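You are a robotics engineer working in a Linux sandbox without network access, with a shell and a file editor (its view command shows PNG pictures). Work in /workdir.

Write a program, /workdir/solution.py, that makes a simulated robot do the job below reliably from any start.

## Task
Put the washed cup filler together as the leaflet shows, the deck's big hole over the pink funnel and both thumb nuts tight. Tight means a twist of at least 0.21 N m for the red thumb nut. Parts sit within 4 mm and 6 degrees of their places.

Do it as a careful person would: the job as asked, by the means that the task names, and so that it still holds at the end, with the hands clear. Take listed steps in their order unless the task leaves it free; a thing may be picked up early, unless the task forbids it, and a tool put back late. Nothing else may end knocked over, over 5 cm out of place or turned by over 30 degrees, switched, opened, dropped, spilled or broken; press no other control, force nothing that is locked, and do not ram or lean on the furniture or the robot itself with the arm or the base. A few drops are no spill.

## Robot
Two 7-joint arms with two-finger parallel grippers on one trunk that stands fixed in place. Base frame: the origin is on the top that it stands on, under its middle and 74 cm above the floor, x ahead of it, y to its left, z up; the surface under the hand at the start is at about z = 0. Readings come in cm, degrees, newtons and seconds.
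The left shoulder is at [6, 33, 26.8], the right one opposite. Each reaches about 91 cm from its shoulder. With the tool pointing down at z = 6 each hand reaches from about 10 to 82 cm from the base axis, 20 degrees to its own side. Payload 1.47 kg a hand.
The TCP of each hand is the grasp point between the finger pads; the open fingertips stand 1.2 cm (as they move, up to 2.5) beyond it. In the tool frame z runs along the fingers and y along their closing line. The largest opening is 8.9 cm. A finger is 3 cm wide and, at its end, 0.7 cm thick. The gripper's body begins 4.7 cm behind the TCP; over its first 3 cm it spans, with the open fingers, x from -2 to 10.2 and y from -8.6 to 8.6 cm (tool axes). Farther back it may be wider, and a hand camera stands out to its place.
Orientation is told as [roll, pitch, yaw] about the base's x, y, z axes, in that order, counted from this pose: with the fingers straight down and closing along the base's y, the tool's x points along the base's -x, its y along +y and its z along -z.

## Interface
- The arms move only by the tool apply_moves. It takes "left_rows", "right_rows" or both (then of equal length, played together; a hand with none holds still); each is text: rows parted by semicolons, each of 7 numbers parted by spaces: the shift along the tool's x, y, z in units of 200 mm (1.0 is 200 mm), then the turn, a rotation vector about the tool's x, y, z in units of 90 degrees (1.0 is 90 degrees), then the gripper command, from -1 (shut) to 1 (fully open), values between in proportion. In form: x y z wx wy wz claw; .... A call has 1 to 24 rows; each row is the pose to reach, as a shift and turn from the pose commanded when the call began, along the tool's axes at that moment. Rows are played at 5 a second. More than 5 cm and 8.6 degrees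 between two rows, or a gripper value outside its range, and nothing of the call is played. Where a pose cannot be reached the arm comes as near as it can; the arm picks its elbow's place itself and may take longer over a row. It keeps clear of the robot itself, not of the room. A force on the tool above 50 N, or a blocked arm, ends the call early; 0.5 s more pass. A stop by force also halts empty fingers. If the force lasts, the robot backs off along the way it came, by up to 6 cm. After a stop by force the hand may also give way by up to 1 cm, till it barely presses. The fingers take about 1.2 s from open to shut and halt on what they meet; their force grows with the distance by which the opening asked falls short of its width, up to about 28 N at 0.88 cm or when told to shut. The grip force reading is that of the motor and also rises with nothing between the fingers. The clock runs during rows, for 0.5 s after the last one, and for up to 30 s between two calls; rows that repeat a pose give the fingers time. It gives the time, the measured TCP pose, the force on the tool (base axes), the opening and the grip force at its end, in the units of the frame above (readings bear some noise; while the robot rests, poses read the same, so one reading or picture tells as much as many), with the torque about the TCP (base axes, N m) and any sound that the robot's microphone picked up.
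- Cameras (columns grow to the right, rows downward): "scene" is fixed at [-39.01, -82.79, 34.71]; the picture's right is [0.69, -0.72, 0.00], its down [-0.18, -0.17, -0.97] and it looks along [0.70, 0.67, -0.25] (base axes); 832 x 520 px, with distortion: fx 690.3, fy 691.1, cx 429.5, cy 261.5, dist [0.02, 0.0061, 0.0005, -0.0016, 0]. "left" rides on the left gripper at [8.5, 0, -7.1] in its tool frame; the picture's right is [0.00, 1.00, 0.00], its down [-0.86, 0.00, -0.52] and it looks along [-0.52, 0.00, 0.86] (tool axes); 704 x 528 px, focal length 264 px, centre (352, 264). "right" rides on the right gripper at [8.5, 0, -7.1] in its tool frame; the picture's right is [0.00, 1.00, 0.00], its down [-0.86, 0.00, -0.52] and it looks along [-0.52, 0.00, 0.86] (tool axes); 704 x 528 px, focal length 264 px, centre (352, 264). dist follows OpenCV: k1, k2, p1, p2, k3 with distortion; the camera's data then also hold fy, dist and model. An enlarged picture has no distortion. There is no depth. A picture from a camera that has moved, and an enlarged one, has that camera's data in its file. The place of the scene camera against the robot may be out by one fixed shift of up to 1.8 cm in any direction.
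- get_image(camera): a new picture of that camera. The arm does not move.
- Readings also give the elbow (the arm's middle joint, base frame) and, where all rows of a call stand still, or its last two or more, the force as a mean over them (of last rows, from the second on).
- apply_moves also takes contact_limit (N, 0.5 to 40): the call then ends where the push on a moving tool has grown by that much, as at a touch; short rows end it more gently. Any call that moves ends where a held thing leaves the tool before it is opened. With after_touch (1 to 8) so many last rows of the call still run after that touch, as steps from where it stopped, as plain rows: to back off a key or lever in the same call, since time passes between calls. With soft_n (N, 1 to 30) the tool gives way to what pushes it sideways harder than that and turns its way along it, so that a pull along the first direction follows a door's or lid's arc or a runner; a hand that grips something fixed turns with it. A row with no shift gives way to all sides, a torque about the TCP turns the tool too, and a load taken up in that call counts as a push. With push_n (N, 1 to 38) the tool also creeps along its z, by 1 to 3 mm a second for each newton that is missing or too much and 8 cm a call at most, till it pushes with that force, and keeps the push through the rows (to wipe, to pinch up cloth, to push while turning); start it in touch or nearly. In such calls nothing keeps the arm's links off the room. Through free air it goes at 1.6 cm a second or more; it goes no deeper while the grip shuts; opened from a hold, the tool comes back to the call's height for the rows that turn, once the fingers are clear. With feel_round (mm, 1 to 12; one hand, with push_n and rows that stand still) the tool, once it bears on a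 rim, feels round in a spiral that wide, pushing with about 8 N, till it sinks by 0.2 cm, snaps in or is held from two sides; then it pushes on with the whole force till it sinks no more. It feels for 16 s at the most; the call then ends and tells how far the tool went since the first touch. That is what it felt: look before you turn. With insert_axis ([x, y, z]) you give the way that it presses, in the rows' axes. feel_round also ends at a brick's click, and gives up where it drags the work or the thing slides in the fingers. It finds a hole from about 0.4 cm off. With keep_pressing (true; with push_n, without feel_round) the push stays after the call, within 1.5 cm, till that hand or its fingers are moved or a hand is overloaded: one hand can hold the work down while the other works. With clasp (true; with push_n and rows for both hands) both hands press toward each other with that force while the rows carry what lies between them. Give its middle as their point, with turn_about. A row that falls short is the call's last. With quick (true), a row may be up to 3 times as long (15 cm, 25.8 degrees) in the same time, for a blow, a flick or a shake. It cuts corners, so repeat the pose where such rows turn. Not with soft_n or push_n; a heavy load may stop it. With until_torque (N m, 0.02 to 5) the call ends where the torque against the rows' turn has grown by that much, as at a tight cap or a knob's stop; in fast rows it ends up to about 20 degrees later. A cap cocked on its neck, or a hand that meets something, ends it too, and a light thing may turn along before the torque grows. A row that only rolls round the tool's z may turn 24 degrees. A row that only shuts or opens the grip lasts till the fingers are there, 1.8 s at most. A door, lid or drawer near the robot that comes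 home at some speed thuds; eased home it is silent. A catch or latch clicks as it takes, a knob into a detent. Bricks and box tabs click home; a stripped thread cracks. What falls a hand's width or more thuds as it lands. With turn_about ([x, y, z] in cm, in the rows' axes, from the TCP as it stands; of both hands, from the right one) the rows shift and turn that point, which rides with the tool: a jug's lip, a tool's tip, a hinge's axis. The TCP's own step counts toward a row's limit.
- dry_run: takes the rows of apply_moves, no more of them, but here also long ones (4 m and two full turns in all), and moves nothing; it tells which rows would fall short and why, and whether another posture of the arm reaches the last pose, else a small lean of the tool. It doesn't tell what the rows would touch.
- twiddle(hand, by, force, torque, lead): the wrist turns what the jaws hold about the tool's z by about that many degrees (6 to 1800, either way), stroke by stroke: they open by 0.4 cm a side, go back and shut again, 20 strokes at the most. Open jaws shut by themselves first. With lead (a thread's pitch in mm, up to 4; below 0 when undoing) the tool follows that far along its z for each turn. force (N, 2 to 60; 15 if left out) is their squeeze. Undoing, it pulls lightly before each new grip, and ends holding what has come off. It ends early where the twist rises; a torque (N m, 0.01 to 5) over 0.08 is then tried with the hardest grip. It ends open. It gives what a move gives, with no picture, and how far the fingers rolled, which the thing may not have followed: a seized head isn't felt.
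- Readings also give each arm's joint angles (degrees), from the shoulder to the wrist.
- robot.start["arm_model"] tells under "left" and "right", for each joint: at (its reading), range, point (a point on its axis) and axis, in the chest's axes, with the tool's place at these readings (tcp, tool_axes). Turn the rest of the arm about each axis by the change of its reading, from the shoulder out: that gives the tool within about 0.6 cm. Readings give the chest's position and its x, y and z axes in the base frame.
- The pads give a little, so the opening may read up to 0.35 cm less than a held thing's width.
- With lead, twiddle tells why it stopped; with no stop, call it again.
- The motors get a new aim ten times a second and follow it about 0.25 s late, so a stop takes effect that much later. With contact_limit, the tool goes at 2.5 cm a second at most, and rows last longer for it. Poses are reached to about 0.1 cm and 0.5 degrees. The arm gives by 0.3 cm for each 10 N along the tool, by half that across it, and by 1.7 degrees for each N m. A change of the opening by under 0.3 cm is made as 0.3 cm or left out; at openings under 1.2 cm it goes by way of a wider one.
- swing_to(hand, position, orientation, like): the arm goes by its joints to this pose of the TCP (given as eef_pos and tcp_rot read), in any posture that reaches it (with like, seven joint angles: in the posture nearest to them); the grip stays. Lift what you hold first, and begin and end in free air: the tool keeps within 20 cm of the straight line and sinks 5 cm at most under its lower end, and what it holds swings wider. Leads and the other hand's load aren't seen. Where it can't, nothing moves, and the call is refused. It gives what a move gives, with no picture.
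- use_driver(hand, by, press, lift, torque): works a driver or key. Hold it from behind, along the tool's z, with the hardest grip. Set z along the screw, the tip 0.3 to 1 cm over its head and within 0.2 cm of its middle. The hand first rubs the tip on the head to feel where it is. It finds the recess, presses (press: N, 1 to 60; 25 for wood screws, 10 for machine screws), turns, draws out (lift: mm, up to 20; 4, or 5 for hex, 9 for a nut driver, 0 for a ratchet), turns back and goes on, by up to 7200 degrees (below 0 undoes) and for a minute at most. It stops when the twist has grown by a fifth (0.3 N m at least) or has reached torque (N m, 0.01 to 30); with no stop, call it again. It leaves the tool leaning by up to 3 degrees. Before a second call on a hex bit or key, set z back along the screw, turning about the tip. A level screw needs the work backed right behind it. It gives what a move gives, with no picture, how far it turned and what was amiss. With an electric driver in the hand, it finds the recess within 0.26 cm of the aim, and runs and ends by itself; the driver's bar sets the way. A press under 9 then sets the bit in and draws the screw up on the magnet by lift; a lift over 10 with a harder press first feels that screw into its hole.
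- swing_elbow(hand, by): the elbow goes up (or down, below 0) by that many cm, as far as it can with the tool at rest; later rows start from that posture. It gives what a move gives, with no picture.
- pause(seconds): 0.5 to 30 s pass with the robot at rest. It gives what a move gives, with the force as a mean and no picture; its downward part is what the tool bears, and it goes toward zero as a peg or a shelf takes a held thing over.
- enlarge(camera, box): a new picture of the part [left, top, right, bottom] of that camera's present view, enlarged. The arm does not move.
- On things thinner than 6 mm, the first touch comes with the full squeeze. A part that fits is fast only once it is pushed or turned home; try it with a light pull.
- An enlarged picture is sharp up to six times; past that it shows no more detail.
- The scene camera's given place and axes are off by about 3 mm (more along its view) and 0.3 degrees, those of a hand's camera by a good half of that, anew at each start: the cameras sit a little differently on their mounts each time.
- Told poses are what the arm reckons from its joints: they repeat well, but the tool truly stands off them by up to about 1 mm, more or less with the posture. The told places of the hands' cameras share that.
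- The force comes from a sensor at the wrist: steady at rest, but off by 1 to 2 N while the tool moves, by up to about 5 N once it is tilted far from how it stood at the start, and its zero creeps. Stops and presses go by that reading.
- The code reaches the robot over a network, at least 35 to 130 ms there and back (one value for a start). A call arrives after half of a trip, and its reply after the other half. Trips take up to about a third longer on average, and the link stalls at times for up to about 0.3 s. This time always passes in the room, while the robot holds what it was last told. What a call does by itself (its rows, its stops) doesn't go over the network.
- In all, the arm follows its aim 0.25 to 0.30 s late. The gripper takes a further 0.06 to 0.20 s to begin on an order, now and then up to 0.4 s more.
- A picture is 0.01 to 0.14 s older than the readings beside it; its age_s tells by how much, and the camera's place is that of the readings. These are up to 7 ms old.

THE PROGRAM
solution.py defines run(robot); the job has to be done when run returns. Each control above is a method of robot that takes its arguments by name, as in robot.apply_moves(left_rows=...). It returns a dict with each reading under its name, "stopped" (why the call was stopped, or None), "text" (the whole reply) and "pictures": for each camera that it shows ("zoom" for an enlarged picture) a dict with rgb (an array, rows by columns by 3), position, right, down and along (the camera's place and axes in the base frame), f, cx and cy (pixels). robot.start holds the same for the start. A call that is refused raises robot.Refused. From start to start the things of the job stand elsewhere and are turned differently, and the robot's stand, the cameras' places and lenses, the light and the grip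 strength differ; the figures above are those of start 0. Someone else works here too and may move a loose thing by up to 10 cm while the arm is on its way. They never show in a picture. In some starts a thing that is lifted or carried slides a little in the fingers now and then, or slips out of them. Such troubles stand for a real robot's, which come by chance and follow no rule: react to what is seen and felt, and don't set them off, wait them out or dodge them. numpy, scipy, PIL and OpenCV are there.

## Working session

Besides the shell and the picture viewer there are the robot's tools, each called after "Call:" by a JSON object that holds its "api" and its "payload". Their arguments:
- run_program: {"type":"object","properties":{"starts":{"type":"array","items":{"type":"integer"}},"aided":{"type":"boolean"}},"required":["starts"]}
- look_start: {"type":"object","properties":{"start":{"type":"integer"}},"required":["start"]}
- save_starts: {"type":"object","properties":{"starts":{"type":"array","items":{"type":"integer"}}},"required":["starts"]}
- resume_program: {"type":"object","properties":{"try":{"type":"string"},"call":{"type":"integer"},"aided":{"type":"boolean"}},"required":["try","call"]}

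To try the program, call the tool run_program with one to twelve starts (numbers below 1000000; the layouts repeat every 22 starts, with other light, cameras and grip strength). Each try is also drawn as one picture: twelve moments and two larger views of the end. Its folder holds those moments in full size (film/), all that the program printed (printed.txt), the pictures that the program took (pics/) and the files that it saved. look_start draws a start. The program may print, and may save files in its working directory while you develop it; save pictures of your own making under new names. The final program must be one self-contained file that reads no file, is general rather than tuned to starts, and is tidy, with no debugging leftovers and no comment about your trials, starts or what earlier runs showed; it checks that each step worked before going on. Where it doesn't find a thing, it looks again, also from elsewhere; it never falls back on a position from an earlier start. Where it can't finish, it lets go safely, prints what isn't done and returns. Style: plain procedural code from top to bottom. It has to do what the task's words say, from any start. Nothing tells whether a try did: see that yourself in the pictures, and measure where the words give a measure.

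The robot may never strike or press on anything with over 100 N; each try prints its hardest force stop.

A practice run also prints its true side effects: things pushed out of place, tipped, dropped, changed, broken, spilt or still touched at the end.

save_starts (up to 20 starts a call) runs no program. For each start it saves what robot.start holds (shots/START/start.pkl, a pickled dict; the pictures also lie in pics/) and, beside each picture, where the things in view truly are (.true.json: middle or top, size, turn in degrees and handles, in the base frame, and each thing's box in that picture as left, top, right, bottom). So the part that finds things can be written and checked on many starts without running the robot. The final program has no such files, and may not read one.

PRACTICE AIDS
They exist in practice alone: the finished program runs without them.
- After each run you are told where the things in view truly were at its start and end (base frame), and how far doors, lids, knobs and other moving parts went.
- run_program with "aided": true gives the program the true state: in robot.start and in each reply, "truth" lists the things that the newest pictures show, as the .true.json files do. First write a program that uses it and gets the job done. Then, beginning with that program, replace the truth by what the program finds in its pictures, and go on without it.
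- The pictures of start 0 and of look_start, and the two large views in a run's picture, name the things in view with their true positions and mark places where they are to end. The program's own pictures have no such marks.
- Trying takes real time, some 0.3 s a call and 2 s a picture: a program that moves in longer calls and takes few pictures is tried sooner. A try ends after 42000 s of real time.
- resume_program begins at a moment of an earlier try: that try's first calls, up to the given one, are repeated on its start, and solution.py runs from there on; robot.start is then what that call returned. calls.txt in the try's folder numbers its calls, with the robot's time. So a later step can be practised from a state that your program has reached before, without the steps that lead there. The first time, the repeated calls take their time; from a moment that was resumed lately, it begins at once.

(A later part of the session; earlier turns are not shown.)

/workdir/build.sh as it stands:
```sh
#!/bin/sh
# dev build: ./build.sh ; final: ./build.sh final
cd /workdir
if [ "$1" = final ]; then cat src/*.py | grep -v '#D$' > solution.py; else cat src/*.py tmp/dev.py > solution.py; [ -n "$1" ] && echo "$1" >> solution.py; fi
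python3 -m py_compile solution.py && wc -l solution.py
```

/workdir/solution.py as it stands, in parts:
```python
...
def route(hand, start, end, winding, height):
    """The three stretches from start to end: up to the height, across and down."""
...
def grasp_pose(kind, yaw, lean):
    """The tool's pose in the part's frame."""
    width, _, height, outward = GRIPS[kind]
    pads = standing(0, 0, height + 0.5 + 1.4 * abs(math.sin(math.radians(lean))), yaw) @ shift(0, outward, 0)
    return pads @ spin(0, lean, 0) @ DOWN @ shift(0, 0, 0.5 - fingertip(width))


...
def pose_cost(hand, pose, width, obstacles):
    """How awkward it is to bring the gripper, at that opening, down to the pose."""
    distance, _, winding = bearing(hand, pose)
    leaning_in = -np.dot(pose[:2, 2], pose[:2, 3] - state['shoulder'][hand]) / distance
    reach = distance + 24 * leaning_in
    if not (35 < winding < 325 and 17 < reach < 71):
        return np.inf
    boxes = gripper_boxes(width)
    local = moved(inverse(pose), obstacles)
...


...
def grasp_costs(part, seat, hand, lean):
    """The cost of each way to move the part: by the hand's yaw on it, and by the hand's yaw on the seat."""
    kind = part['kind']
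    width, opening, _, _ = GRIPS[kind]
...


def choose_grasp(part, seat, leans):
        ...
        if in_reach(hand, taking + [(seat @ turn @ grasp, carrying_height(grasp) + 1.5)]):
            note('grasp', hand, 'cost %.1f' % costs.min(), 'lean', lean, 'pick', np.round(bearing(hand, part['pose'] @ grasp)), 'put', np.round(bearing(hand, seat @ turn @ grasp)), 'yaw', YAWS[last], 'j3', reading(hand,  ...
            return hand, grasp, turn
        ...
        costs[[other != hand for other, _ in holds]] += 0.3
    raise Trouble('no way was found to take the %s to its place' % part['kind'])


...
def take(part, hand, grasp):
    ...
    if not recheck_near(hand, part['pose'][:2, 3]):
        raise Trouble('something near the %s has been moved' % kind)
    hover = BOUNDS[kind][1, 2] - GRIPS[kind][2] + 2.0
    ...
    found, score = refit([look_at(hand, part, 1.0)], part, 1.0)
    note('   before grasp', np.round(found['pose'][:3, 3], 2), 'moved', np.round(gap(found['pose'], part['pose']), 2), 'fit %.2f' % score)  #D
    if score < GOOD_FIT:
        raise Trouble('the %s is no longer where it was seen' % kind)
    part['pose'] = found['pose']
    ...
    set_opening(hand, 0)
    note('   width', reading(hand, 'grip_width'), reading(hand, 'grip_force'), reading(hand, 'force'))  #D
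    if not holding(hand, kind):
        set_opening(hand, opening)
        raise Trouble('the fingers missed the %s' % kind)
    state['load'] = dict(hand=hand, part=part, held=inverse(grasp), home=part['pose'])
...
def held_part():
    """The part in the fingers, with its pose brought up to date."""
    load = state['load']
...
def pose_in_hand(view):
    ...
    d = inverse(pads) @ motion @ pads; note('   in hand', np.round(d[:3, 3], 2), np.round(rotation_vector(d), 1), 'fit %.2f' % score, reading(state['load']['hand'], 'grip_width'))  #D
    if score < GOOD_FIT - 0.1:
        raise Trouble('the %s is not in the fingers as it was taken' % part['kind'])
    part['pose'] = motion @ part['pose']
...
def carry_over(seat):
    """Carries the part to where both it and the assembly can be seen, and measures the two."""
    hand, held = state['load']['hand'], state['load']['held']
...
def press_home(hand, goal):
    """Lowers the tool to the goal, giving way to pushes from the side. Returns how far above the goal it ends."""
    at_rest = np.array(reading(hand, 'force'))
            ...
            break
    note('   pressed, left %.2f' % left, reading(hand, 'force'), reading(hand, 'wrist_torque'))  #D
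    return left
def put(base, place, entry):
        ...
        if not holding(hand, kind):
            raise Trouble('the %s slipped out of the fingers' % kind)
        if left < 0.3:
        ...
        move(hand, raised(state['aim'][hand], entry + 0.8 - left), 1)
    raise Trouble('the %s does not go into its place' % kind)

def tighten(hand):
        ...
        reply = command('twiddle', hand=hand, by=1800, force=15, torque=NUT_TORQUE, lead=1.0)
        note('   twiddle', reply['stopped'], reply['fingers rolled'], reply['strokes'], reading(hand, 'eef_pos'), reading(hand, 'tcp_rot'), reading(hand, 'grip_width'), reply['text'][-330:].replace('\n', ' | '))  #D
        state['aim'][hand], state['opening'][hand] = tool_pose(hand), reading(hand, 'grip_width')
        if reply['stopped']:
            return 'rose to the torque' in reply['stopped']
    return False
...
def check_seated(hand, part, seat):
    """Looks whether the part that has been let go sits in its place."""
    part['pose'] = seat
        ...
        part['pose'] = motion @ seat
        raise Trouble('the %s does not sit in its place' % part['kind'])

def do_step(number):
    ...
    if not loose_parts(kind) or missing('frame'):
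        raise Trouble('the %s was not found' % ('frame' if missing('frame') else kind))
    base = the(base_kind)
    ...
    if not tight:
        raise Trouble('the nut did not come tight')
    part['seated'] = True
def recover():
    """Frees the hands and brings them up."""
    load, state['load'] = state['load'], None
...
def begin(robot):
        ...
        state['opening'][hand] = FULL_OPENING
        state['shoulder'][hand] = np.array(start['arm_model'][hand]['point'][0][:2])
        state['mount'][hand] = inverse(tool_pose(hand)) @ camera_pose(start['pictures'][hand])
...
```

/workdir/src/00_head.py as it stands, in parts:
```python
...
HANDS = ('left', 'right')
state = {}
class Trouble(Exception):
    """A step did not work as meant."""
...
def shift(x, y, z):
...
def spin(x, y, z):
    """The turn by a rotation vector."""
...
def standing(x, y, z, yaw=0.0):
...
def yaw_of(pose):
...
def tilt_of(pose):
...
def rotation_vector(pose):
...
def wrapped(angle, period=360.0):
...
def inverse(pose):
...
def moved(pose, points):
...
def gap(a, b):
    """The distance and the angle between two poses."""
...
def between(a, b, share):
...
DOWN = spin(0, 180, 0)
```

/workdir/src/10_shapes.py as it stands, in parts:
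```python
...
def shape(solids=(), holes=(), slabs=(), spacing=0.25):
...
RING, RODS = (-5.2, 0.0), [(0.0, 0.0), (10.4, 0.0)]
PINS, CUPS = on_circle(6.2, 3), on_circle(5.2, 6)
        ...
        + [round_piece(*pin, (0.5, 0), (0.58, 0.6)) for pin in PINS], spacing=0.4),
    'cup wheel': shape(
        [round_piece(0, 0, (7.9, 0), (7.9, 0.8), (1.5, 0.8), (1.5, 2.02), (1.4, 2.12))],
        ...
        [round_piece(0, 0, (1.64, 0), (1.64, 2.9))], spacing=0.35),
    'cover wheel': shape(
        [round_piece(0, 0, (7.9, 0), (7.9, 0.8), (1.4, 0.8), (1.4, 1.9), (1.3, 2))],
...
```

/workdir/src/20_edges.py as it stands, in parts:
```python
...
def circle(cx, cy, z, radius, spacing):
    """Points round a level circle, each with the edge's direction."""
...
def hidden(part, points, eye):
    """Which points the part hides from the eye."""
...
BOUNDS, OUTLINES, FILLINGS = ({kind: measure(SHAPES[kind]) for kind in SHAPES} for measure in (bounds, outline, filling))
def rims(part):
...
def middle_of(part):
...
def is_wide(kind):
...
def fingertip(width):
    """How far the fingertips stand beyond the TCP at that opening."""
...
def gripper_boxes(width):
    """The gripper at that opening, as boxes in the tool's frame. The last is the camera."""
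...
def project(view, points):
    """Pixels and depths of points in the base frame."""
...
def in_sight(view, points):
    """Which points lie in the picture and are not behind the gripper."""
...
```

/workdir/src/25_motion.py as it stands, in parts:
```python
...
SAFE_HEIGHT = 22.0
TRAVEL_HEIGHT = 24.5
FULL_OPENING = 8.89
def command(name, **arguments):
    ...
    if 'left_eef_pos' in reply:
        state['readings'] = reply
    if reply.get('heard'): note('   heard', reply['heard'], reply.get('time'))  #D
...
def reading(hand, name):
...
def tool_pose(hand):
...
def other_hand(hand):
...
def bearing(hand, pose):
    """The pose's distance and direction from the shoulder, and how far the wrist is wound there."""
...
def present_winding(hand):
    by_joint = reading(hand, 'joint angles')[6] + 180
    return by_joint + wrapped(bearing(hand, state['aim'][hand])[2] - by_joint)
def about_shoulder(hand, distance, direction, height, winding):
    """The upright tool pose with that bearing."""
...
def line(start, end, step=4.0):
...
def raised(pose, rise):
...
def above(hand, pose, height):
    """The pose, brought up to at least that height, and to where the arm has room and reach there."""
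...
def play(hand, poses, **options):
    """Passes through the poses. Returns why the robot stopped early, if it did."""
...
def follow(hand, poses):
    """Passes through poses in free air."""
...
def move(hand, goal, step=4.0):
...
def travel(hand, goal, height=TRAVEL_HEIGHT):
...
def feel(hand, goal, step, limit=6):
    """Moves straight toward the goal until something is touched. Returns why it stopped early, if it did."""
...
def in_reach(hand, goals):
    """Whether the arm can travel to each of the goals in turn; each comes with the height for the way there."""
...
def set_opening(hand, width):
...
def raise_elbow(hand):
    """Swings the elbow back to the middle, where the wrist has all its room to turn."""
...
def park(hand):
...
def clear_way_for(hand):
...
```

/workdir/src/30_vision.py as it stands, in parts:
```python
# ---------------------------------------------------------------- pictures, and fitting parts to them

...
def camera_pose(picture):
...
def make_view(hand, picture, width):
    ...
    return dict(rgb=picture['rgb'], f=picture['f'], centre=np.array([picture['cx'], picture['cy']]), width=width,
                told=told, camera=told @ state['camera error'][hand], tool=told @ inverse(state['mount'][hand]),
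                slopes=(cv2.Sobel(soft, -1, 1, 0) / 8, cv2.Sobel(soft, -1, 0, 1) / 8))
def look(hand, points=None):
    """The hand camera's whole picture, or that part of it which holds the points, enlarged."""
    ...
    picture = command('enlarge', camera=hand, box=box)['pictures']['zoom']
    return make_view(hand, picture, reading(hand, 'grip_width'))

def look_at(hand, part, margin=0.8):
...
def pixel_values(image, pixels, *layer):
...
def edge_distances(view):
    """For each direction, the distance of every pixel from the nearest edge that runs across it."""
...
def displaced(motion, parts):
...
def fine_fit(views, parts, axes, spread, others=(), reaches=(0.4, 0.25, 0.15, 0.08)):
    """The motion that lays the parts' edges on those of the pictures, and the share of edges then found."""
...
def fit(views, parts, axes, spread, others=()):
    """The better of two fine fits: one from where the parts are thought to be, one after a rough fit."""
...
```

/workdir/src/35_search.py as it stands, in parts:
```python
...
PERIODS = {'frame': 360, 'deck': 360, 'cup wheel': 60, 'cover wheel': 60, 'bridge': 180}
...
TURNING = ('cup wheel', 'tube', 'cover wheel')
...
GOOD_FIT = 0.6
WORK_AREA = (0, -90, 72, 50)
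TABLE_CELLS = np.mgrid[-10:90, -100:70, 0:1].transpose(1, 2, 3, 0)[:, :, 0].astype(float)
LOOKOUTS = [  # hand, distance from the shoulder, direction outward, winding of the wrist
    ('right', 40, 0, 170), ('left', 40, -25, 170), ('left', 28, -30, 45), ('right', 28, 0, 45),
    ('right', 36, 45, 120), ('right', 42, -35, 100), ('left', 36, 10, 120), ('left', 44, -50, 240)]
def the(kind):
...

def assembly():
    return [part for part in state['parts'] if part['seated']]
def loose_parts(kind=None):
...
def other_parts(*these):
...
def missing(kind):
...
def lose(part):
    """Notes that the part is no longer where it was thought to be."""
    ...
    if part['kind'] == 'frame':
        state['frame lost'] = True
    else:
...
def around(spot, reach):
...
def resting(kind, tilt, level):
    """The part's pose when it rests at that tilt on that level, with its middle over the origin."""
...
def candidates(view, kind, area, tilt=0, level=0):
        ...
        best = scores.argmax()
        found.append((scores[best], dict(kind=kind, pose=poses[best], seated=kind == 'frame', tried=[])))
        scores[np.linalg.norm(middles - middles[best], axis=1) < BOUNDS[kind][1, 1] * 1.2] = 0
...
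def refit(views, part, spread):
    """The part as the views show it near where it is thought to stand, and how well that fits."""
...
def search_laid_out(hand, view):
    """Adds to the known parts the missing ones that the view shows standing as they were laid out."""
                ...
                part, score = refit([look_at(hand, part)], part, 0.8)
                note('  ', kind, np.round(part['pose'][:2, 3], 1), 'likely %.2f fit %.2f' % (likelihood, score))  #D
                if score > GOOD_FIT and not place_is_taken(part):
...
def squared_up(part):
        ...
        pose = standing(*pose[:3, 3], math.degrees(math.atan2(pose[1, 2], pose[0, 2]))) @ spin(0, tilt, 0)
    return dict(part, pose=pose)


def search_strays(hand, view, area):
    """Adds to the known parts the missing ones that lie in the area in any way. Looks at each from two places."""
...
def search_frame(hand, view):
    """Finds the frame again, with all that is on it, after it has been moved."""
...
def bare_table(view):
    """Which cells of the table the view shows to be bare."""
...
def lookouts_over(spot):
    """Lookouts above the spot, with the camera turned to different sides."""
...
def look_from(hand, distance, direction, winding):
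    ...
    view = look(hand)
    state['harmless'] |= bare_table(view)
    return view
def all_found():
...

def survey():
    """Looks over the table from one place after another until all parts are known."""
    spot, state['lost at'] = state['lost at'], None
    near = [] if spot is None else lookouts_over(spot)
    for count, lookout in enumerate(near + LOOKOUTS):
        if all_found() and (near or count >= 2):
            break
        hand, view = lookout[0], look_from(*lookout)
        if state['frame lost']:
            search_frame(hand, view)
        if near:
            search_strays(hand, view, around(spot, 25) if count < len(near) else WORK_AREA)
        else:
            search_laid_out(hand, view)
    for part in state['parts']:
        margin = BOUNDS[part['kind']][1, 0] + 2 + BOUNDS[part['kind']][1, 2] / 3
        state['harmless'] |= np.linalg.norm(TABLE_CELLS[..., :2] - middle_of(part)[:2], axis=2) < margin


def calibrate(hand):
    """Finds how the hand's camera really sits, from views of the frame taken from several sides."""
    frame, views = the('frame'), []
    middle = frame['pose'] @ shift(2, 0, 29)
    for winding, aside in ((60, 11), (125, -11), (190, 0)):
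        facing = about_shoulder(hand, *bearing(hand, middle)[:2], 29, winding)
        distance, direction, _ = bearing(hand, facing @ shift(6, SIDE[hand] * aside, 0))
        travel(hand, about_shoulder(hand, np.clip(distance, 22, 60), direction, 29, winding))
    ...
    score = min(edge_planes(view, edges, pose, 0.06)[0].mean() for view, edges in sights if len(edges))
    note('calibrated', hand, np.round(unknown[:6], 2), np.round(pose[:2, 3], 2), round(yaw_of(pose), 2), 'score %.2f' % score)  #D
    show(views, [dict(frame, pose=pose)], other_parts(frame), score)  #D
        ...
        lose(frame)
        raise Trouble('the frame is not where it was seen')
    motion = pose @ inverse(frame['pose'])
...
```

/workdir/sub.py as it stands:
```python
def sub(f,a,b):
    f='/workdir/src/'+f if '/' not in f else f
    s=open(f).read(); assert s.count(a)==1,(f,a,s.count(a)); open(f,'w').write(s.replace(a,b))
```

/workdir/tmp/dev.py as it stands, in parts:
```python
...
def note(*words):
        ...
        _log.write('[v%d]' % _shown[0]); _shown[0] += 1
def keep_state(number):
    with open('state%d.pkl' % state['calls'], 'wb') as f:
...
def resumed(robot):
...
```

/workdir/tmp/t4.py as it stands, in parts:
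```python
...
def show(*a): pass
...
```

View /workdir/tmp/m1.png

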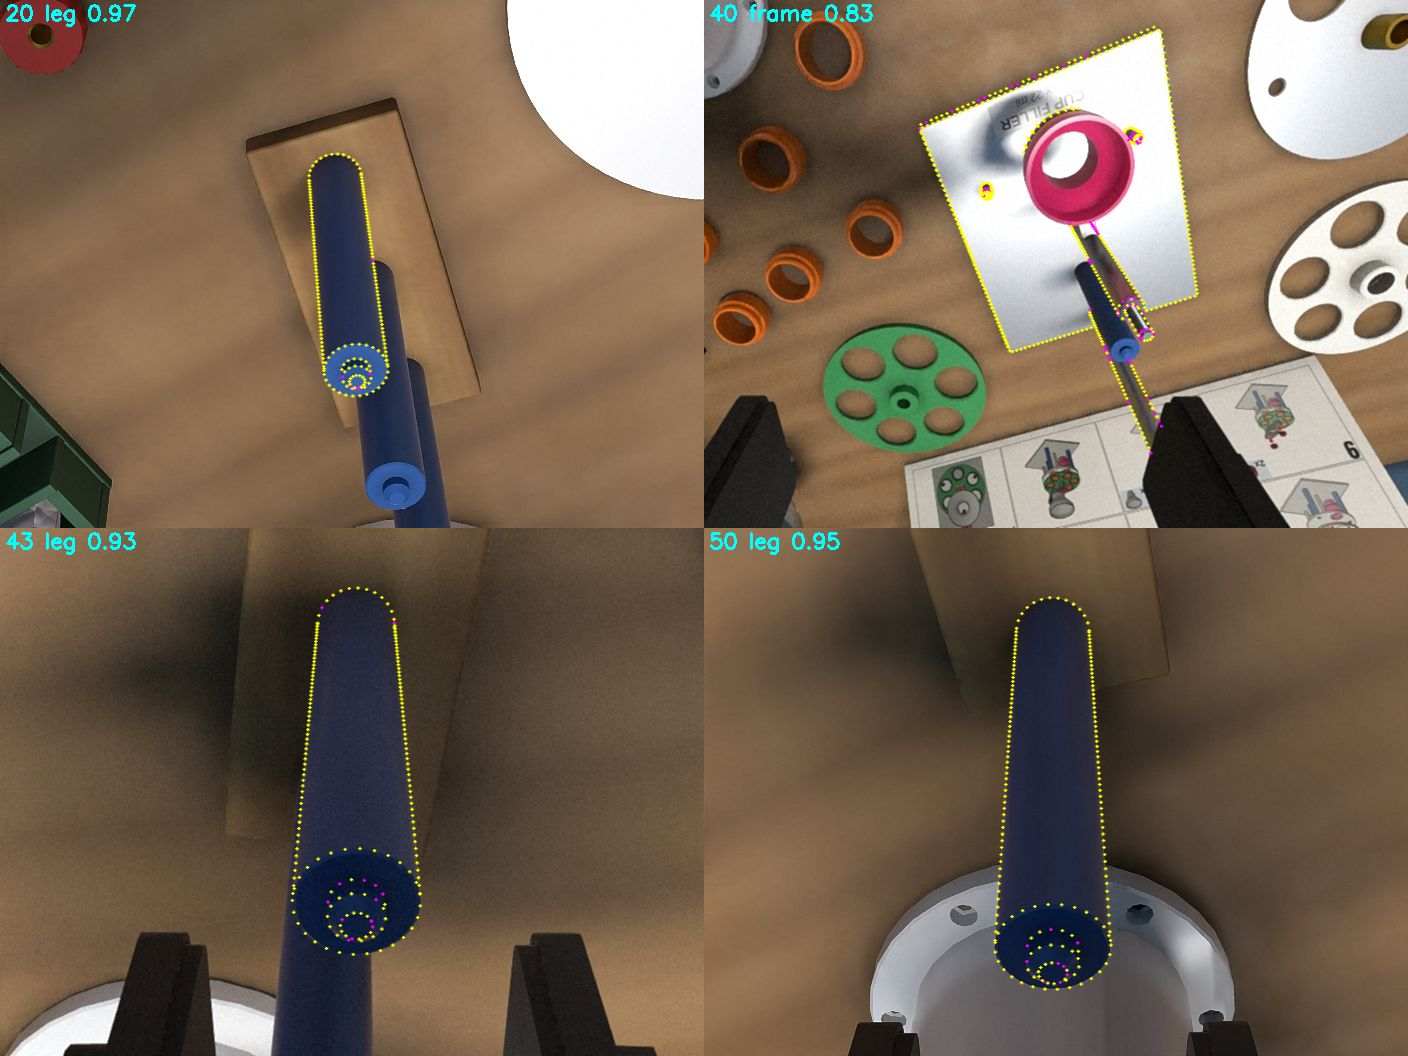

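```bash
cd /workdir && cat > src/50_plan.py <<'E'
# ---------------------------------------------------------------- choosing how to hold a part

GRIPS = {  # width, opening on the way there, height of the fingertips on the part, distance from its axis
    'funnel': (5.3, 7.2, 3.5, 0), 'leg': (1.8, 3.4, 9.2, 0), 'deck': (1.94, 4.0, 0.85, 0),
    'cup wheel': (3.0, 4.8, 1.02, 0), 'tube': (4.2, 5.8, 1.2, 0), 'cover wheel': (2.8, 4.6, 1.02, 0),
    'bridge': (5.6, 7.2, 0.2, 0), 'nut': (2.8, 4.4, 0.45, 0), 'hopper': (0.75, 2.4, 8.45, 4.93)}
LOOSENING = 0.75
YAWS = np.arange(0, 360, 10)
LEANS = (0, -10, 10, -18, 18, -26, 26)
STEEP_LEANS = [side * lean for lean in (20, 28, 36, 45, 54, 126, 135, 144) for side in (-1, 1)]
WRIST_HEIGHT = 24.7


def has_fallen(part):
    return tilt_of(part['pose']) > 40


def underside(part):
    return rims(part)[:, 2].min()


def grasp_pose(kind, yaw, lean):
    """The tool's pose in the part's frame."""
    width, _, height, outward = GRIPS[kind]
    pads = standing(0, 0, height + 0.5 + 1.4 * abs(math.sin(math.radians(lean))), yaw) @ shift(0, outward, 0)
    return pads @ spin(0, lean, 0) @ DOWN @ shift(0, 0, 0.5 - fingertip(width))


def tool_at(part, grasp):
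    """The tool's pose for that grasp, raised where the fingertips would meet what the part rests on."""
    pose, tip = part['pose'] @ grasp, fingertip(GRIPS[part['kind']][0])
    lowest = moved(pose, np.array([[-1.5, 0, tip], [1.5, 0, tip]]))[:, 2].min()
    return raised(pose, max(0, underside(part) + 0.15 - lowest))


def turn_on_seat(part, yaw, lean):
    """How the part is turned on its seat. One that stands on its head is first laid on its side."""
    if tilt_of(part['pose']) > 140:
        return spin(0, 0, yaw) @ resting(part['kind'], -90 * np.sign(lean), 0)
    return spin(0, 0, yaw)


def obstacle_points(part):
    """Points on all other parts, on the robot's own feet, and under the deck, where the hand can't come down."""
    points = [moved(thing['pose'], OUTLINES[thing['kind']]) for thing in other_parts(part)]
    for x, y in state['shoulder'].values():
        points += [circle(x, y, z, radius, 1.5)[:, :3] for z, radius in ((1.5, 7), (6, 6), (11, 6), (16, 6), (21, 8))]
    for deck in [thing for thing in assembly() if thing['kind'] == 'deck']:
        points += [moved(raised(deck['pose'], -depth), OUTLINES['deck']) for depth in (4, 8)]
    return np.vstack(points + [circle(0, 0, z, 7.5, 1.5)[:, :3] for z in (3, 7, 10.5)])


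def clearance(hand, pose, boxes, obstacles):
    """The least room that the gripper, the wrist and the forearm have at the pose."""
    local = moved(inverse(pose), obstacles)
    local = local[(abs(local[:, :2]) < 14).all(1) & (local[:, 2] < 7)][:, None]
    outside = np.maximum(0, np.maximum(boxes[:, 0] * [1, 1, 0] - [0, 0, 30] - local, local - boxes[:, 1]))
    wrist, shoulder = moved(pose, np.array([0, 0, -WRIST_HEIGHT])), np.array([*state['shoulder'][hand], 60])
    forearm = wrist + np.array([0, 0.15, 0.3])[:, None] * (shoulder - wrist)
    return min(np.linalg.norm(outside, axis=2).min(initial=9), np.linalg.norm(obstacles[:, None] - forearm, axis=2).min() - 5)


def pose_cost(hand, pose, width, obstacles, floor):
    """How awkward it is to bring the gripper, at that opening, down to the pose."""
    distance, _, winding = bearing(hand, pose)
    reach = distance - WRIST_HEIGHT * np.dot(pose[:2, 2], pose[:2, 3] - state['shoulder'][hand]) / distance
    if not (35 < winding < 325 and 17 < reach < 71 and tilt_of(pose) > 122 and abs(pose[2, 1]) < 0.45):
        return np.inf
    boxes = gripper_boxes(width)
    body = np.vstack([boxes[4:, 1], np.c_[boxes[4:, 0, 0], boxes[4:, 1, 1:]], [(6, 6, -WRIST_HEIGHT), (-6, 6, -WRIST_HEIGHT)]])
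    corners = moved(pose, np.vstack([body, body * [1, -1, 1]]))
    room = min(clearance(hand, pose, boxes, obstacles), corners[:, 2].min() - floor - 1)
    cells = np.clip(np.rint(corners[:, :2] - TABLE_CELLS[0, 0, :2]).astype(int), 0, np.array(state['harmless'].shape) - 1)
    unknown = ~state['harmless'][tuple(cells.T)] & (corners[:, 2] < 20)
    from_other_arm = bearing(other_hand(hand), pose)[0]
    return (30 * (room < 0.05) + 4 * max(0, 1.5 - room) ** 2 + 0.3 * max(0, 3.5 - room) + 0.15 * unknown.sum()
            + 25 * abs(pose[2, 1]) + (max(0, abs(winding - 180) - 100) / 30) ** 2 + (max(0, reach - 52) / 10) ** 2
            + (max(0, 23 - reach) / 3) ** 2 + (max(0, 22 - from_other_arm) / 5) ** 2)


def grasp_costs(part, seat, hand, lean, obstacles):
    """The cost of each way to move the part: by the hand's yaw on it, and by the hand's yaw on the seat."""
    kind = part['kind']
    width, opening, _, _ = GRIPS[kind]
    starts = [tool_at(part, grasp_pose(kind, yaw, lean)) for yaw in YAWS]
    ends = [seat @ turn_on_seat(part, yaw, lean) @ grasp_pose(kind, 0, lean) for yaw in YAWS]
    taking = np.array([pose_cost(hand, pose, opening, obstacles, underside(part)) for pose in starts])
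    putting = np.array([pose_cost(hand, pose, width + LOOSENING, obstacles, seat[2, 3]) for pose in ends])
    first, last = (np.array([bearing(hand, pose)[2] for pose in poses]) for poses in (starts, ends))
    for tried_hand, winding in part['tried']:
        taking += (hand == tried_hand) * (2 + 6 * (abs(first - winding) < 30))
    winding = abs(first[:, None] - present_winding(hand)) + 2 * abs(last - first[:, None])
    costs = taking[:, None] + putting + winding / 400 + min(abs(lean), 30) / 10 + 0.5 * state['parked'][hand]
    costs[(YAWS - YAWS[:, None]) % PERIODS.get(kind, 10) != 0] = np.inf
    if kind == 'bridge':
        costs[YAWS % 180 != 0] = np.inf
    return costs


def carrying_height(grasp):
    return SAFE_HEIGHT + max(grasp[2, 3], 2.5)


def lift_off(part):
    return np.ptp(rims(part)[:, 2]) + 1.5


def choose_grasp(part, seat, leans):
    """The handiest hand and grasp that reach, with the part's turn on its seat. None if there is no way."""
    holds, obstacles = [(hand, lean) for hand in HANDS for lean in leans], obstacle_points(part)
    costs = np.array([grasp_costs(part, seat, *hold, obstacles) for hold in holds])
    for _ in range(40):
        if costs.min() > 30:
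            break
        hold, first, last = np.unravel_index(costs.argmin(), costs.shape)
        hand, lean = holds[hold]
        start = tool_at(part, grasp_pose(part['kind'], YAWS[first], lean))
        grasp, turn = inverse(part['pose']) @ start, turn_on_seat(part, YAWS[last], lean) @ spin(0, 0, -YAWS[first])
        end, height = seat @ turn @ grasp, carrying_height(grasp) + 0.5
        clear_way_for(hand)
        taking = [(start, TRAVEL_HEIGHT), (raised(start, lift_off(part)), 0)]
        if in_reach(hand, taking + [(raised(end, height - end[2, 3]), height), (end, 0)]):
            note('grasp', hand, 'cost %.1f' % costs.min(), 'lean', lean, 'pick', np.round(bearing(hand, start)), round(tilt_of(start)), 'put', np.round(bearing(hand, end)), round(tilt_of(end)), 'yaw', YAWS[last], 'j3', reading(hand, 'joint angles')[2])  #D
            return hand, grasp, turn
        if in_reach(hand, taking):
            costs[hold][:, abs(wrapped(YAWS - YAWS[last])) < 25] = np.inf
        else:
            costs[hold][abs(wrapped(YAWS - YAWS[first])) < 25] = np.inf
        costs[[other != hand for other, _ in holds]] += 0.3
    note('no way for', part['kind'], 'cost %.1f' % costs.min())  #D
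    return None


def free_spots(view, part):
    """A few handy places on the table at which the view shows room for the part, best first."""
    cells = TABLE_CELLS.reshape(-1, 3)
    smooth = pixel_values(edge_distances(view).min(0), project(view, cells)[0]) > 3
    free = bare_table(view).ravel() & smooth
    for thing in state['parts']:
        under = np.linalg.norm(cells[:, :2] - middle_of(thing)[:2], axis=1) < BOUNDS[thing['kind']][1, 0] + 1
        free[under] = thing is part and thing['pose'][2, 3] == 0
    room = cv2.distanceTransform(np.uint8(free).reshape(TABLE_CELLS.shape[:2]), cv2.DIST_L2, 5).ravel()
    awkward = sum(abs(np.linalg.norm(cells[:, :2] - state['shoulder'][hand], axis=1) - 40) for hand in HANDS)
    merit = np.where(room > BOUNDS[part['kind']][1, 0] + 2.5, np.minimum(room, 11) - 0.08 * awkward, -np.inf)
    merit[(cells[:, 0] < 12) | (np.linalg.norm(cells[:, :2] - middle_of(part)[:2], axis=1) < 5)] = -np.inf
    spots = []
    while len(spots) < 4 and merit.max() > -np.inf:
        spots.append(cells[merit.argmax()])
        merit[np.linalg.norm(cells - spots[-1], axis=1) < 12] = -np.inf
    note('   spots', spots)  #D
    return [standing(*spot, yaw_of(part['pose'])) for spot in spots]


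E
cat > src/60_job.py <<'E'
# ---------------------------------------------------------------- taking a part and setting it down

def recheck_near(hand, spot):
    """Looks whether the things near the spot are still where they were seen. Returns whether they are."""
    view, unchanged = look(hand), True
    for part in [the('frame'), *loose_parts()]:
        points, eye = moved(part['pose'], FILLINGS[part['kind']]), view['camera'][:3, 3]
        covered = np.any([hidden(thing, points, eye) for thing in other_parts(part)], 0)
        if math.dist(middle_of(part)[:2], spot) < 25 and in_sight(view, points).all() and covered.mean() < 0.3:
            enough = GOOD_FIT - 0.2 * part['seated']
            found, score = refit([view], part, 0.8)
            if score < enough + 0.1:
                found, score = refit([look_at(hand, part)], part, 0.8)
                note('   recheck', part['kind'], np.round(part['pose'][:2, 3], 1), 'fit %.2f' % score)  #D
            if score < enough:
                lose(part)
                unchanged = False
            elif not part['seated']:
                part['pose'] = found['pose']
    return unchanged


def holding(hand):
    return state['opening'][hand] == 0 and reading(hand, 'grip_width') > 0.3


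def take(part, hand, grasp, home):
    """Grips the part. Home is where it is to be set down, should it not go to its place."""
    kind = part['kind']
    width, opening, height, _ = GRIPS[kind]
    hover = shift(0, 0, BOUNDS[kind][1, 2] - height + 2)
    if has_fallen(part):
        hover = shift(*-5 * (part['pose'] @ grasp)[:3, 2])
    state['opening'][hand] = opening
    over = above(hand, hover @ part['pose'] @ grasp, TRAVEL_HEIGHT)
    travel(hand, over, over[2, 3])
    if not recheck_near(hand, middle_of(part)[:2]):
        raise Trouble('something near the %s has been moved' % kind)
    part['tried'].append((hand, bearing(hand, part['pose'] @ grasp)[2]))
    move(hand, hover @ part['pose'] @ grasp)
    found, score = refit([look_at(hand, part, 1.0)], part, 1.0)
    note('   before grasp', np.round(found['pose'][:3, 3], 2), 'moved', np.round(gap(found['pose'], part['pose']), 2), 'fit %.2f' % score)  #D
    if score < GOOD_FIT:
        lose(part)
        raise Trouble('the %s is no longer where it was seen' % kind)
    part['pose'] = found['pose']
    goal = part['pose'] @ grasp
    move(hand, between(hover @ goal, goal, 1 / np.linalg.norm(hover[:3, 3])), 1.0)
    if feel(hand, goal, 0.5):
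        if gap(tool_pose(hand), goal)[0] > 0.5:
            raise Trouble('the hand did not get down to the %s' % kind)
        move(hand, raised(state['aim'][hand], 0.2))
    held = inverse(tool_pose(hand)) @ part['pose']
    set_opening(hand, 0)
    note('   width', reading(hand, 'grip_width'), reading(hand, 'grip_force'), reading(hand, 'force'))  #D
    if abs(reading(hand, 'grip_width') - width) > 0.5:
        set_opening(hand, opening)
        lose(part)
        raise Trouble('the fingers missed the %s' % kind)
    state['load'] = dict(hand=hand, part=part, held=held, taken=held, home=part['pose'] if home is None else home)


def lift(hand, part):
    start = state['aim'][hand]
    if feel(hand, raised(start, 2.4), 0.6, 14):
        if holding(hand):
            let_go(hand, part['kind'])
        raise Trouble('the %s did not come up with the hand' % part['kind'])
    move(hand, raised(start, lift_off(part)), 2.5)


def held_part():
    """The part in the fingers, with its pose brought up to date."""
    load = state['load']
    load['part']['pose'] = tool_pose(load['hand']) @ load['held']
    return load['part']


def measure_in_hand(view):
    """Measures how the part lies in the fingers. Returns whether it could be made out."""
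    part = held_part()
    pads = view['tool'] @ shift(0, 0, fingertip(view['width']) - 0.7)
    turn = 6 if part['kind'] in PERIODS else 1
    motion, score = fit([view], [part], pads, [0, 0.15, 0.3, 1, 0, turn], other_parts(part))
    distance = gap(motion @ pads, pads)[0]
    if score < GOOD_FIT + 0.2 or distance > 0.17 or is_wide(part['kind']) or state['load']['righted']:
        motion, score = fit([view], [part], pads, [0.6, 0.15, 0.6, 1, 6, turn], other_parts(part))
    if score < GOOD_FIT + 0.15:
        wider = fit([view], [part], pads, [1.2, 0.2, 1.8, 2, 25, 2 * turn], other_parts(part))
        motion, score = max((motion, score), wider, key=lambda result: result[1])
    d = inverse(pads) @ motion @ pads; note('   in hand', np.round(d[:3, 3], 2), np.round(rotation_vector(d), 1), 'fit %.2f' % score, reading(state['load']['hand'], 'grip_width'))  #D
    if score > GOOD_FIT - 0.1:
        part['pose'] = motion @ part['pose']
        state['load']['held'] = inverse(view['tool']) @ part['pose']
    return score > GOOD_FIT - 0.1


def let_go(hand, kind):
    set_opening(hand, max(state['opening'][hand], GRIPS[kind][0] + LOOSENING))
    state['load'] = None
    start = state['aim'][hand]
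    follow(hand, line(start, raised(start, 3), 1) + line(raised(start, 3), above(hand, raised(start, 6), TRAVEL_HEIGHT)))


def set_down():
    """Sets the held part down at its home."""
    load = state['load']
    hand, height = load['hand'], carrying_height(inverse(load['held']))
    travel(hand, above(hand, load['home'] @ inverse(load['held']), height), height)
    measure_in_hand(look_at(hand, held_part()))
    goal = load['home'] @ inverse(load['held'])
    if not feel(hand, raised(goal, 0.8), 0.5):
        feel(hand, raised(goal, -0.6), 0.1, 3)
    part = held_part()
    note('   set down', np.round(part['pose'][:3, 3], 2), round(tilt_of(part['pose']), 1), reading(hand, 'force'))  #D
    if gap(part['pose'], load['home'])[0] < 0.7 and tilt_of(load['home']) < 3:
        part['pose'] = load['home']
    else:
        lose(part)
    let_go(hand, part['kind'])


def rearrange(part):
    """Stands the part up at a free and handy spot, or else moves one of its neighbours out of the way."""
    lookout = lookouts_over(middle_of(part)[:2])[0]
    view = look_from(*lookout)
    nearest = sorted(loose_parts(), key=lambda other: math.dist(middle_of(other), middle_of(part)))
    for thing in nearest[:4]:
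        for spot in free_spots(view, thing):
            way = choose_grasp(thing, spot, STEEP_LEANS if has_fallen(thing) else LEANS)
            if way:
                hand, grasp, turn = way
                ready(hand)
                take(thing, hand, grasp, spot @ turn)
                lift(hand, thing)
                set_down()
                thing['tried'], part['tried'] = [], []
                return
    raise Trouble('no way was found to take the %s' % part['kind'])


# ---------------------------------------------------------------- putting a part in its place

STEPS = [  # the part, the part that its place is measured from, its place there, and the height at which it engages
    ('funnel', 'frame', standing(*RING, 7.0), 2.4),
    *[('leg', 'frame', standing(*pin, 1.0), 1.8) for pin in PINS],
    ('deck', 'frame', standing(0, 0, 12.52), 7.2),
    ('cup wheel', 'frame', standing(0, 0, 13.14), 6.55),
    *[('tube', 'cup wheel', standing(*cup, 0), 0.8) for cup in CUPS],
    ('cover wheel', 'cup wheel', standing(0, 0, 2.17), 4.4),
    ('bridge', 'frame', standing(5.2, 0, 17.5), 2.2),
    *[('nut', 'frame', standing(*rod, 18.5), 1.2) for rod in RODS],
    ('hopper', 'frame', standing(5.2, 0, 16.3), 2.2)]
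LET_GO_HEIGHTS = {'tube': 0.65, 'nut': 0.55}
NUT_TORQUE = 0.3


def present_seat():
    """The place of the part whose turn it is. The cover is turned like the cup wheel, but runs on the frame's rod."""
    kind, base, place, _ = STEPS[state['step']]
    seat = the(base)['pose'] @ place
    if kind == 'cover wheel':
        seat[:2, 3] = the('frame')['pose'][:2, 3]
    return seat


def locate_assembly(hand):
    """Measures anew where the frame stands, and where the wheels on it are and how far they are turned."""
    view, found = look_at(hand, the('frame'), 1.0), False
    for turning in (True, False):
        group = [part for part in assembly() if (part['kind'] in TURNING) == turning]
        if group:
            axes, others = the('frame')['pose'], other_parts(*group)
            if found:
                motion, score = fine_fit([view], group, axes, [0.1, 0.1, 0, 0, 0, 1], others, (0.25, 0.15, 0.08))
            else:
                motion, score = fit([view], group, axes, [0.6, 0.6, 0, 0, 0, 6 if turning else 2], others)
            note('   assembly', turning, np.round((motion @ group[0]['pose'])[:2, 3], 2), round(yaw_of(motion @ group[0]['pose']), 2), 'fit %.2f' % score)  #D
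            if score > GOOD_FIT - 0.1:
                slide = np.eye(4) if found else shift(*(motion @ axes - axes)[:3, 3])
                for part in assembly():
                    part['pose'] = (motion if (part['kind'] in TURNING) == turning else slide) @ part['pose']
                found = True
    if not found:
        lose(the('frame'))
        raise Trouble('the frame is not where it was seen')


def check_hold(view):
    """Makes sure that the part still lies in the fingers well enough to be put in its place."""
    load = state['load']
    kind = load['part']['kind']
    if not measure_in_hand(view):
        raise Trouble('the %s is not in the fingers as it was taken' % kind)
    pads = shift(0, 0, 2)
    distance, angle = gap(load['held'] @ inverse(load['taken']) @ pads, pads)
    if distance > 1.2 or angle > 10 or kind == 'nut' and (distance > 0.45 or angle > 3.5):
        raise Trouble('the %s has slid in the fingers' % kind)


def carry_over(seat):
    """Carries the part to where both it and the assembly can be seen, and measures the two."""
    hand, held = state['load']['hand'], state['load']['held']
    height = carrying_height(inverse(held))
    over = above(hand, seat @ inverse(held), height)
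    if is_wide(held_part()['kind']):
        sides = [over @ shift(0, side, 0) for side in (-17, 17)]
        sides.sort(key=lambda pose: abs(bearing(hand, pose)[0] - 40) + 100 * (abs(bearing(hand, pose)[2] - 180) > 150))
        over = next((pose for pose in sides if in_reach(hand, [(pose, height), (over, height)])), over)
    travel(hand, over, height)
    check_hold(look_at(hand, held_part()))
    locate_assembly(hand)


def press_home(hand, goal):
    """Lowers the tool to the goal, giving way to pushes from the side. Returns how far above the goal it ends."""
    at_rest = np.array(reading(hand, 'force'))
    for _ in range(10):
        start, before = state['aim'][hand], tool_pose(hand)[2, 3]
        give = 0.02 * np.clip(reading(hand, 'force') - at_rest, -6, 6)
        goal, start = (shift(*give[:2], 0) @ pose for pose in (goal, start))
        stopped = play(hand, [start] + line(start, raised(goal, -0.2), 0.25), contact_limit=6)
        left = tool_pose(hand)[2, 3] - goal[2, 3]
        stuck = before - tool_pose(hand)[2, 3] < 0.05 and np.hypot(*give[:2]) < 0.025
        if not stopped or left < 0.2 or stuck or 'left the tool' in stopped:
            break
    note('   pressed, left %.2f' % left, reading(hand, 'force'), reading(hand, 'wrist_torque'))  #D
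    return left


def put(hand, turn):
    """Puts the held part in its place."""
    kind, _, _, entry = STEPS[state['step']]
    carry_over(present_seat() @ turn)
    seat = present_seat() @ turn
    travel(hand, raised(seat, SAFE_HEIGHT - seat[2, 3]) @ inverse(state['load']['held']), SAFE_HEIGHT)
    for aside in ((0, 0, 0), (0, 0, 0), (0.12, 0, 2), (-0.12, 0, -2), (0, 0.12, 0), (0, -0.12, 0)):
        seat = present_seat() @ turn
        move(hand, raised(seat, entry + 1.0) @ inverse(state['load']['held']), 2)
        view = look_at(hand, held_part(), 0.8 if is_wide(kind) else 2.0)
        check_hold(view)
        if not is_wide(kind):
            motion, score = fine_fit([view], assembly(), seat, [0.1, 0.1, 0, 0, 0, 0], [held_part()], (0.2, 0.12, 0.08))
            note('   local', np.round(motion[:3, 3], 2), 'fit %.2f' % score)  #D
            show([view], displaced(motion, assembly()), [held_part()], score)  #D
            if score < GOOD_FIT - 0.15:
                locate_assembly(hand)
            seat = present_seat() @ turn if score < GOOD_FIT - 0.15 else motion @ seat
        goal = seat @ standing(*aside[:2], 0, aside[2]) @ inverse(state['load']['held'])
        move(hand, raised(goal, entry + 0.6), 0.5)
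        left = press_home(hand, raised(goal, LET_GO_HEIGHTS.get(kind, 0)))
        if not holding(hand):
            raise Trouble('the %s slipped out of the fingers' % kind)
        if left < 0.3:
            return
        move(hand, raised(state['aim'][hand], entry + 0.8 - left), 1)
    raise Trouble('the %s does not go into its place' % kind)


def twiddle(hand, by, **options):
    """Turns the held nut along its thread. Returns why that ended early, if it did."""
    reply = command('twiddle', hand=hand, by=by, force=15, lead=math.copysign(1.0, by), **options)
    note('   twiddle', reply['stopped'], reply['fingers rolled'], reply['strokes'], reading(hand, 'eef_pos'), reading(hand, 'tcp_rot'), reading(hand, 'grip_width'), reply['text'][-330:].replace('\n', ' | '))  #D
    state['aim'][hand], state['opening'][hand] = tool_pose(hand), reading(hand, 'grip_width')
    return reply['stopped']


def tighten(hand):
    """Screws the held nut down. Returns whether it came tight."""
    return any('rose to the torque' in (twiddle(hand, 1800, torque=NUT_TORQUE) or '') for _ in range(6))


def unscrew(hand):
    any(twiddle(hand, -1800, torque=3 * NUT_TORQUE) for _ in range(6))
    set_opening(hand, 0)


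def sits(hand, part, seat):
    """Looks whether the part that has been let go sits in its place."""
    part['pose'] = seat
    turn = 5 if part['kind'] in PERIODS else 0
    motion, score = fit([look_at(hand, part)], [part], seat, [0.15, 0.15, 0.7, 2, 2, turn], other_parts(part))
    distance, angle = gap(motion @ seat, seat)
    d = inverse(seat) @ motion @ seat; note('   check', np.round(d[:3, 3], 2), np.round(rotation_vector(d), 1), 'fit %.2f' % score)  #D
    return score > GOOD_FIT and distance < 0.36 and angle < 4.5


def check_seated(hand, part, turn):
    """Makes sure that the part sits in its place, with a second look from another side where there is doubt."""
    if sits(hand, part, present_seat() @ turn):
        return
    distance, direction, winding = bearing(hand, state['aim'][hand])
    height = max(state['aim'][hand][2, 3], 30)
    travel(hand, about_shoulder(hand, min(distance, 58), direction, height, winding + math.copysign(70, 180 - winding)), height)
    locate_assembly(hand)
    if not sits(hand, part, present_seat() @ turn):
        lose(part)
        raise Trouble('the %s does not sit in its place' % part['kind'])


# ---------------------------------------------------------------- the job

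def ready(hand):
    if not state['calibrated'][hand]:
        calibrate(hand)
        raise_elbow(hand)


def next_part(kind):
    """The loose part of that kind that is to go in next: first one that is in the way, last one that gave trouble."""
    if state['lost at'] is not None or state['frame lost'] or missing('frame') or not loose_parts(kind):
        survey()
    if missing('frame') or state['frame lost']:
        raise Trouble('the frame was not found')
    if not loose_parts(kind):
        raise Trouble('the %s was not found' % kind)
    frame = middle_of(the('frame'))[:2]
    return max(loose_parts(kind), key=lambda part: (math.dist(middle_of(part)[:2], frame) < 11, -len(part['tried']),
                                                    min(bearing(hand, part['pose'])[0] for hand in HANDS)))


def do_step():
    kind = STEPS[state['step']][0]
    note('==', state['step'], kind, 'time', round(state['readings']['time']), 'calls', state['calls']); keep_state()  #D
    for _ in range(5):
        part = next_part(kind)
        way = not has_fallen(part) and choose_grasp(part, present_seat(), [0] if kind == 'nut' else LEANS)
        if way:
            break
        rearrange(part)
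    else:
        raise Trouble('no way was found to take the %s to its place' % kind)
    hand, grasp, turn = way
    ready(hand)
    take(part, hand, grasp, None)
    if kind == 'nut' and gap(part['pose'], present_seat())[0] < 0.8:
        unscrew(hand)
    lift(hand, part)
    if inject(hand, kind, present_seat() @ turn): pass  #D
    put(hand, turn)
    tight = kind != 'nut' or tighten(hand)
    let_go(hand, kind)
    check_seated(hand, part, turn)
    if not tight:
        raise Trouble('the nut did not come tight')
    part['seated'] = True


def recover():
    """Frees the hands and brings them up."""
    command('pause', seconds=1.0)
    if state['load'] and holding(state['load']['hand']):
        hand = state['load']['hand']
        if feel(hand, raised(state['aim'][hand], max(0.5, SAFE_HEIGHT - underside(held_part()))), 0.5, 14):
            lose(held_part())
            let_go(hand, held_part()['kind'])
        else:
            set_down()
    elif state['load']:
        lose(held_part())
        state['load'] = None
    for hand in HANDS:
        if not state['parked'][hand]:
            move(hand, above(hand, raised(state['aim'][hand], 0), TRAVEL_HEIGHT), 2)


def withdraw():
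    """Lets go of anything still held, on whatever lies below it, and takes both hands out of the way."""
    if state['load']:
        hand = state['load']['hand']
        feel(hand, raised(state['aim'][hand], -underside(held_part())), 0.5, 4)
        let_go(hand, held_part()['kind'])
    for hand in HANDS:
        park(hand)


def begin(robot):
    start = robot.start
    state.update({'robot': robot, 'readings': start, 'parts': [], 'load': None, 'step': 0, 'lost at': None,
                  'frame lost': False, 'harmless': np.zeros(TABLE_CELLS.shape[:2], bool)})
    for name in ('aim', 'opening', 'shoulder', 'mount', 'f', 'camera error', 'calibrated', 'parked'):
        state[name] = {}
    if resumed(robot): return  #D
    state['calls'] = 0  #D
    for hand in HANDS:
        state['aim'][hand] = tool_pose(hand)
        state['opening'][hand] = FULL_OPENING
        state['shoulder'][hand] = np.array(start['arm_model'][hand]['point'][0][:2])
        state['mount'][hand] = inverse(tool_pose(hand)) @ camera_pose(start['pictures'][hand])
        state['f'][hand] = start['pictures'][hand]['f']
        state['camera error'][hand] = np.eye(4)
        state['calibrated'][hand] = state['parked'][hand] = False


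def run(robot):
    begin(robot)
    failures = 0
    while state['step'] < len(STEPS) and failures < 8:
        try:
            if failures:
                recover()
            do_step()
            state['step'], failures = state['step'] + 1, 0
            if state['step'] == STOP_AT: return  #D
        except Trouble as trouble:
            note('TROUBLE', trouble)  #D
            print('Step %d: %s.' % (state['step'] + 1, trouble))
            failures += 1
    if state['step'] < len(STEPS):
        print('Not done. Still to be fitted: %s.' % ', '.join(step[0] for step in STEPS[state['step']:]))
    for action in (recover, withdraw) if failures else (withdraw,):
        try:
            action()
        except Trouble as trouble:
            print('While taking the hands away, %s.' % trouble)
E
```

```text
(no output)
```

```bash
cd /workdir && python3 - <<'E'
from sub import sub
J='60_job.py'; S='35_search.py'; P='50_plan.py'
sub(J,"or is_wide(part['kind']) or state['load']['righted']:","or is_wide(part['kind']) or part['stray']:")
sub(S,"dict(kind=kind, pose=poses[best], seated=kind == 'frame', tried=[])","dict(kind=kind, pose=poses[best], seated=kind == 'frame', stray=False, tried=[])")
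sub(S,"""    return dict(part, pose=pose)
""","""    return dict(part, pose=pose, stray=tilt >= 3 or pose[2, 3] != 0)
""")
sub(P,"thing is part and thing['pose'][2, 3] == 0","thing is part and underside(part) < 0.3")
sub(J,'''def let_go(hand, kind):
    set_opening(hand, max(state['opening'][hand], GRIPS[kind][0] + LOOSENING))
    state['load'] = None
    start = state['aim'][hand]
    follow(hand, line(start, raised(start, 3), 1) + line(raised(start, 3), above(hand, raised(start, 6), TRAVEL_HEIGHT)))
''','''def rise(hand):
    start = state['aim'][hand]
    follow(hand, line(start, raised(start, 3), 1) + line(raised(start, 3), above(hand, raised(start, 6), TRAVEL_HEIGHT)))


def let_go(hand, kind):
    set_opening(hand, max(state['opening'][hand], GRIPS[kind][0] + LOOSENING))
    state['load'] = None
    rise(hand)
''')
sub(J,'''        hand = state['load']['hand']
        if feel(hand, raised(state['aim'][hand], max(0.5, SAFE_HEIGHT - underside(held_part()))), 0.5, 14):
            lose(held_part())
            let_go(hand, held_part()['kind'])
        else:
            set_down()
''','''        set_down()
''')
sub(J,'''        if not state['parked'][hand]:
            move(hand, above(hand, raised(state['aim'][hand], 0), TRAVEL_HEIGHT), 2)
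''','''        if state['aim'][hand][2, 3] < TRAVEL_HEIGHT - 1:
            rise(hand)
''')
sub(J,'''    if feel(hand, raised(start, 2.4), 0.6, 14):
        if holding(hand):
            let_go(hand, part['kind'])
        raise Trouble('the %s did not come up with the hand' % part['kind'])
''','''    stopped = feel(hand, raised(start, 2.4), 0.6, 14)
    if stopped:
        if 'left the tool' not in stopped:
            let_go(hand, part['kind'])
        raise Trouble('the %s did not come up with the hand' % part['kind'])
''')
sub(J,"""    if state['lost at'] is not None or state['frame lost'] or missing('frame') or not loose_parts(kind):
        survey()
""","""    survey()
""")
sub(J,"""'step': 0, 'lost at': None,
                  'frame lost': False,""","""'step': 0, 'surveys': 0,
                  'lost at': None, 'frame lost': False,""")
s=open('src/'+S).read()
a=s.index('def survey():'); b=s.index('def calibrate')
s=s[:a]+'''def survey():
    """Looks over the table from one place after another until all parts are known."""
    if all_found():
        return
    spot, round_ = state['lost at'], state['surveys']
    near = [] if spot is None else lookouts_over(spot)
    state['surveys'] += 1
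    for count, (hand, distance, direction, winding) in enumerate(near + LOOKOUTS):
        if all_found() and (round_ or count >= 2):
            break
        try:
            view = look_from(hand, distance, direction - 6 * (round_ % 3), winding + 12 * (round_ % 3))
            if state['frame lost']:
                search_frame(hand, view)
            if near or round_ % 2 and not missing('frame'):
                search_strays(hand, view, around(spot, 25) if count < len(near) else WORK_AREA)
            else:
                search_laid_out(hand, view)
        except Trouble as trouble:
            print('While looking round, %s.' % trouble)
    for part in state['parts']:
        margin = BOUNDS[part['kind']][1, 0] + 2 + BOUNDS[part['kind']][1, 2] / 3
        state['harmless'] |= np.linalg.norm(TABLE_CELLS[..., :2] - middle_of(part)[:2], axis=2) < margin


'''+s[b:]
s=s.replace("if score < GOOD_FIT - 0.15:\n        lose(frame)","if score < GOOD_FIT - 0.1:\n        lose(frame)")
open('src/'+S,'w').write(s)
sub('tmp/dev.py','def keep_state(number):','''INJECT, STOP_AT = {}, None
def inject(hand, kind, seat):
    plan = INJECT.pop(state['step'], None)
    if plan:
        share, tilt, moving = plan
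        held = state['load']['held']; height = carrying_height(inverse(held))
        up, across, down = route(hand, state['aim'][hand], above(hand, seat @ inverse(held), height), present_winding(hand), height)
        k = int(len(across) * share)
        follow(hand, up + across[:k])
        if tilt: move(hand, state['aim'][hand] @ spin(0, tilt, 0))
        state['opening'][hand] = GRIPS[kind][0] + 2
        play(hand, (across[k:k + 3] if moving and not tilt else []) or [state['aim'][hand]])
        set_opening(hand, 0)
        note('INJECTED', plan, reading(hand, 'eef_pos'))
        raise Trouble('injected drop')
def keep_state():''')
E
grep -n "SKINS\|state\['bare'\]\|forget\|stale\|RACK\b" src/*.py; ./build.sh; python3 -m pyflakes solution.py 2>&1 | head
```

```text
1579 solution.py
python3.13: No module named pyflakes
```

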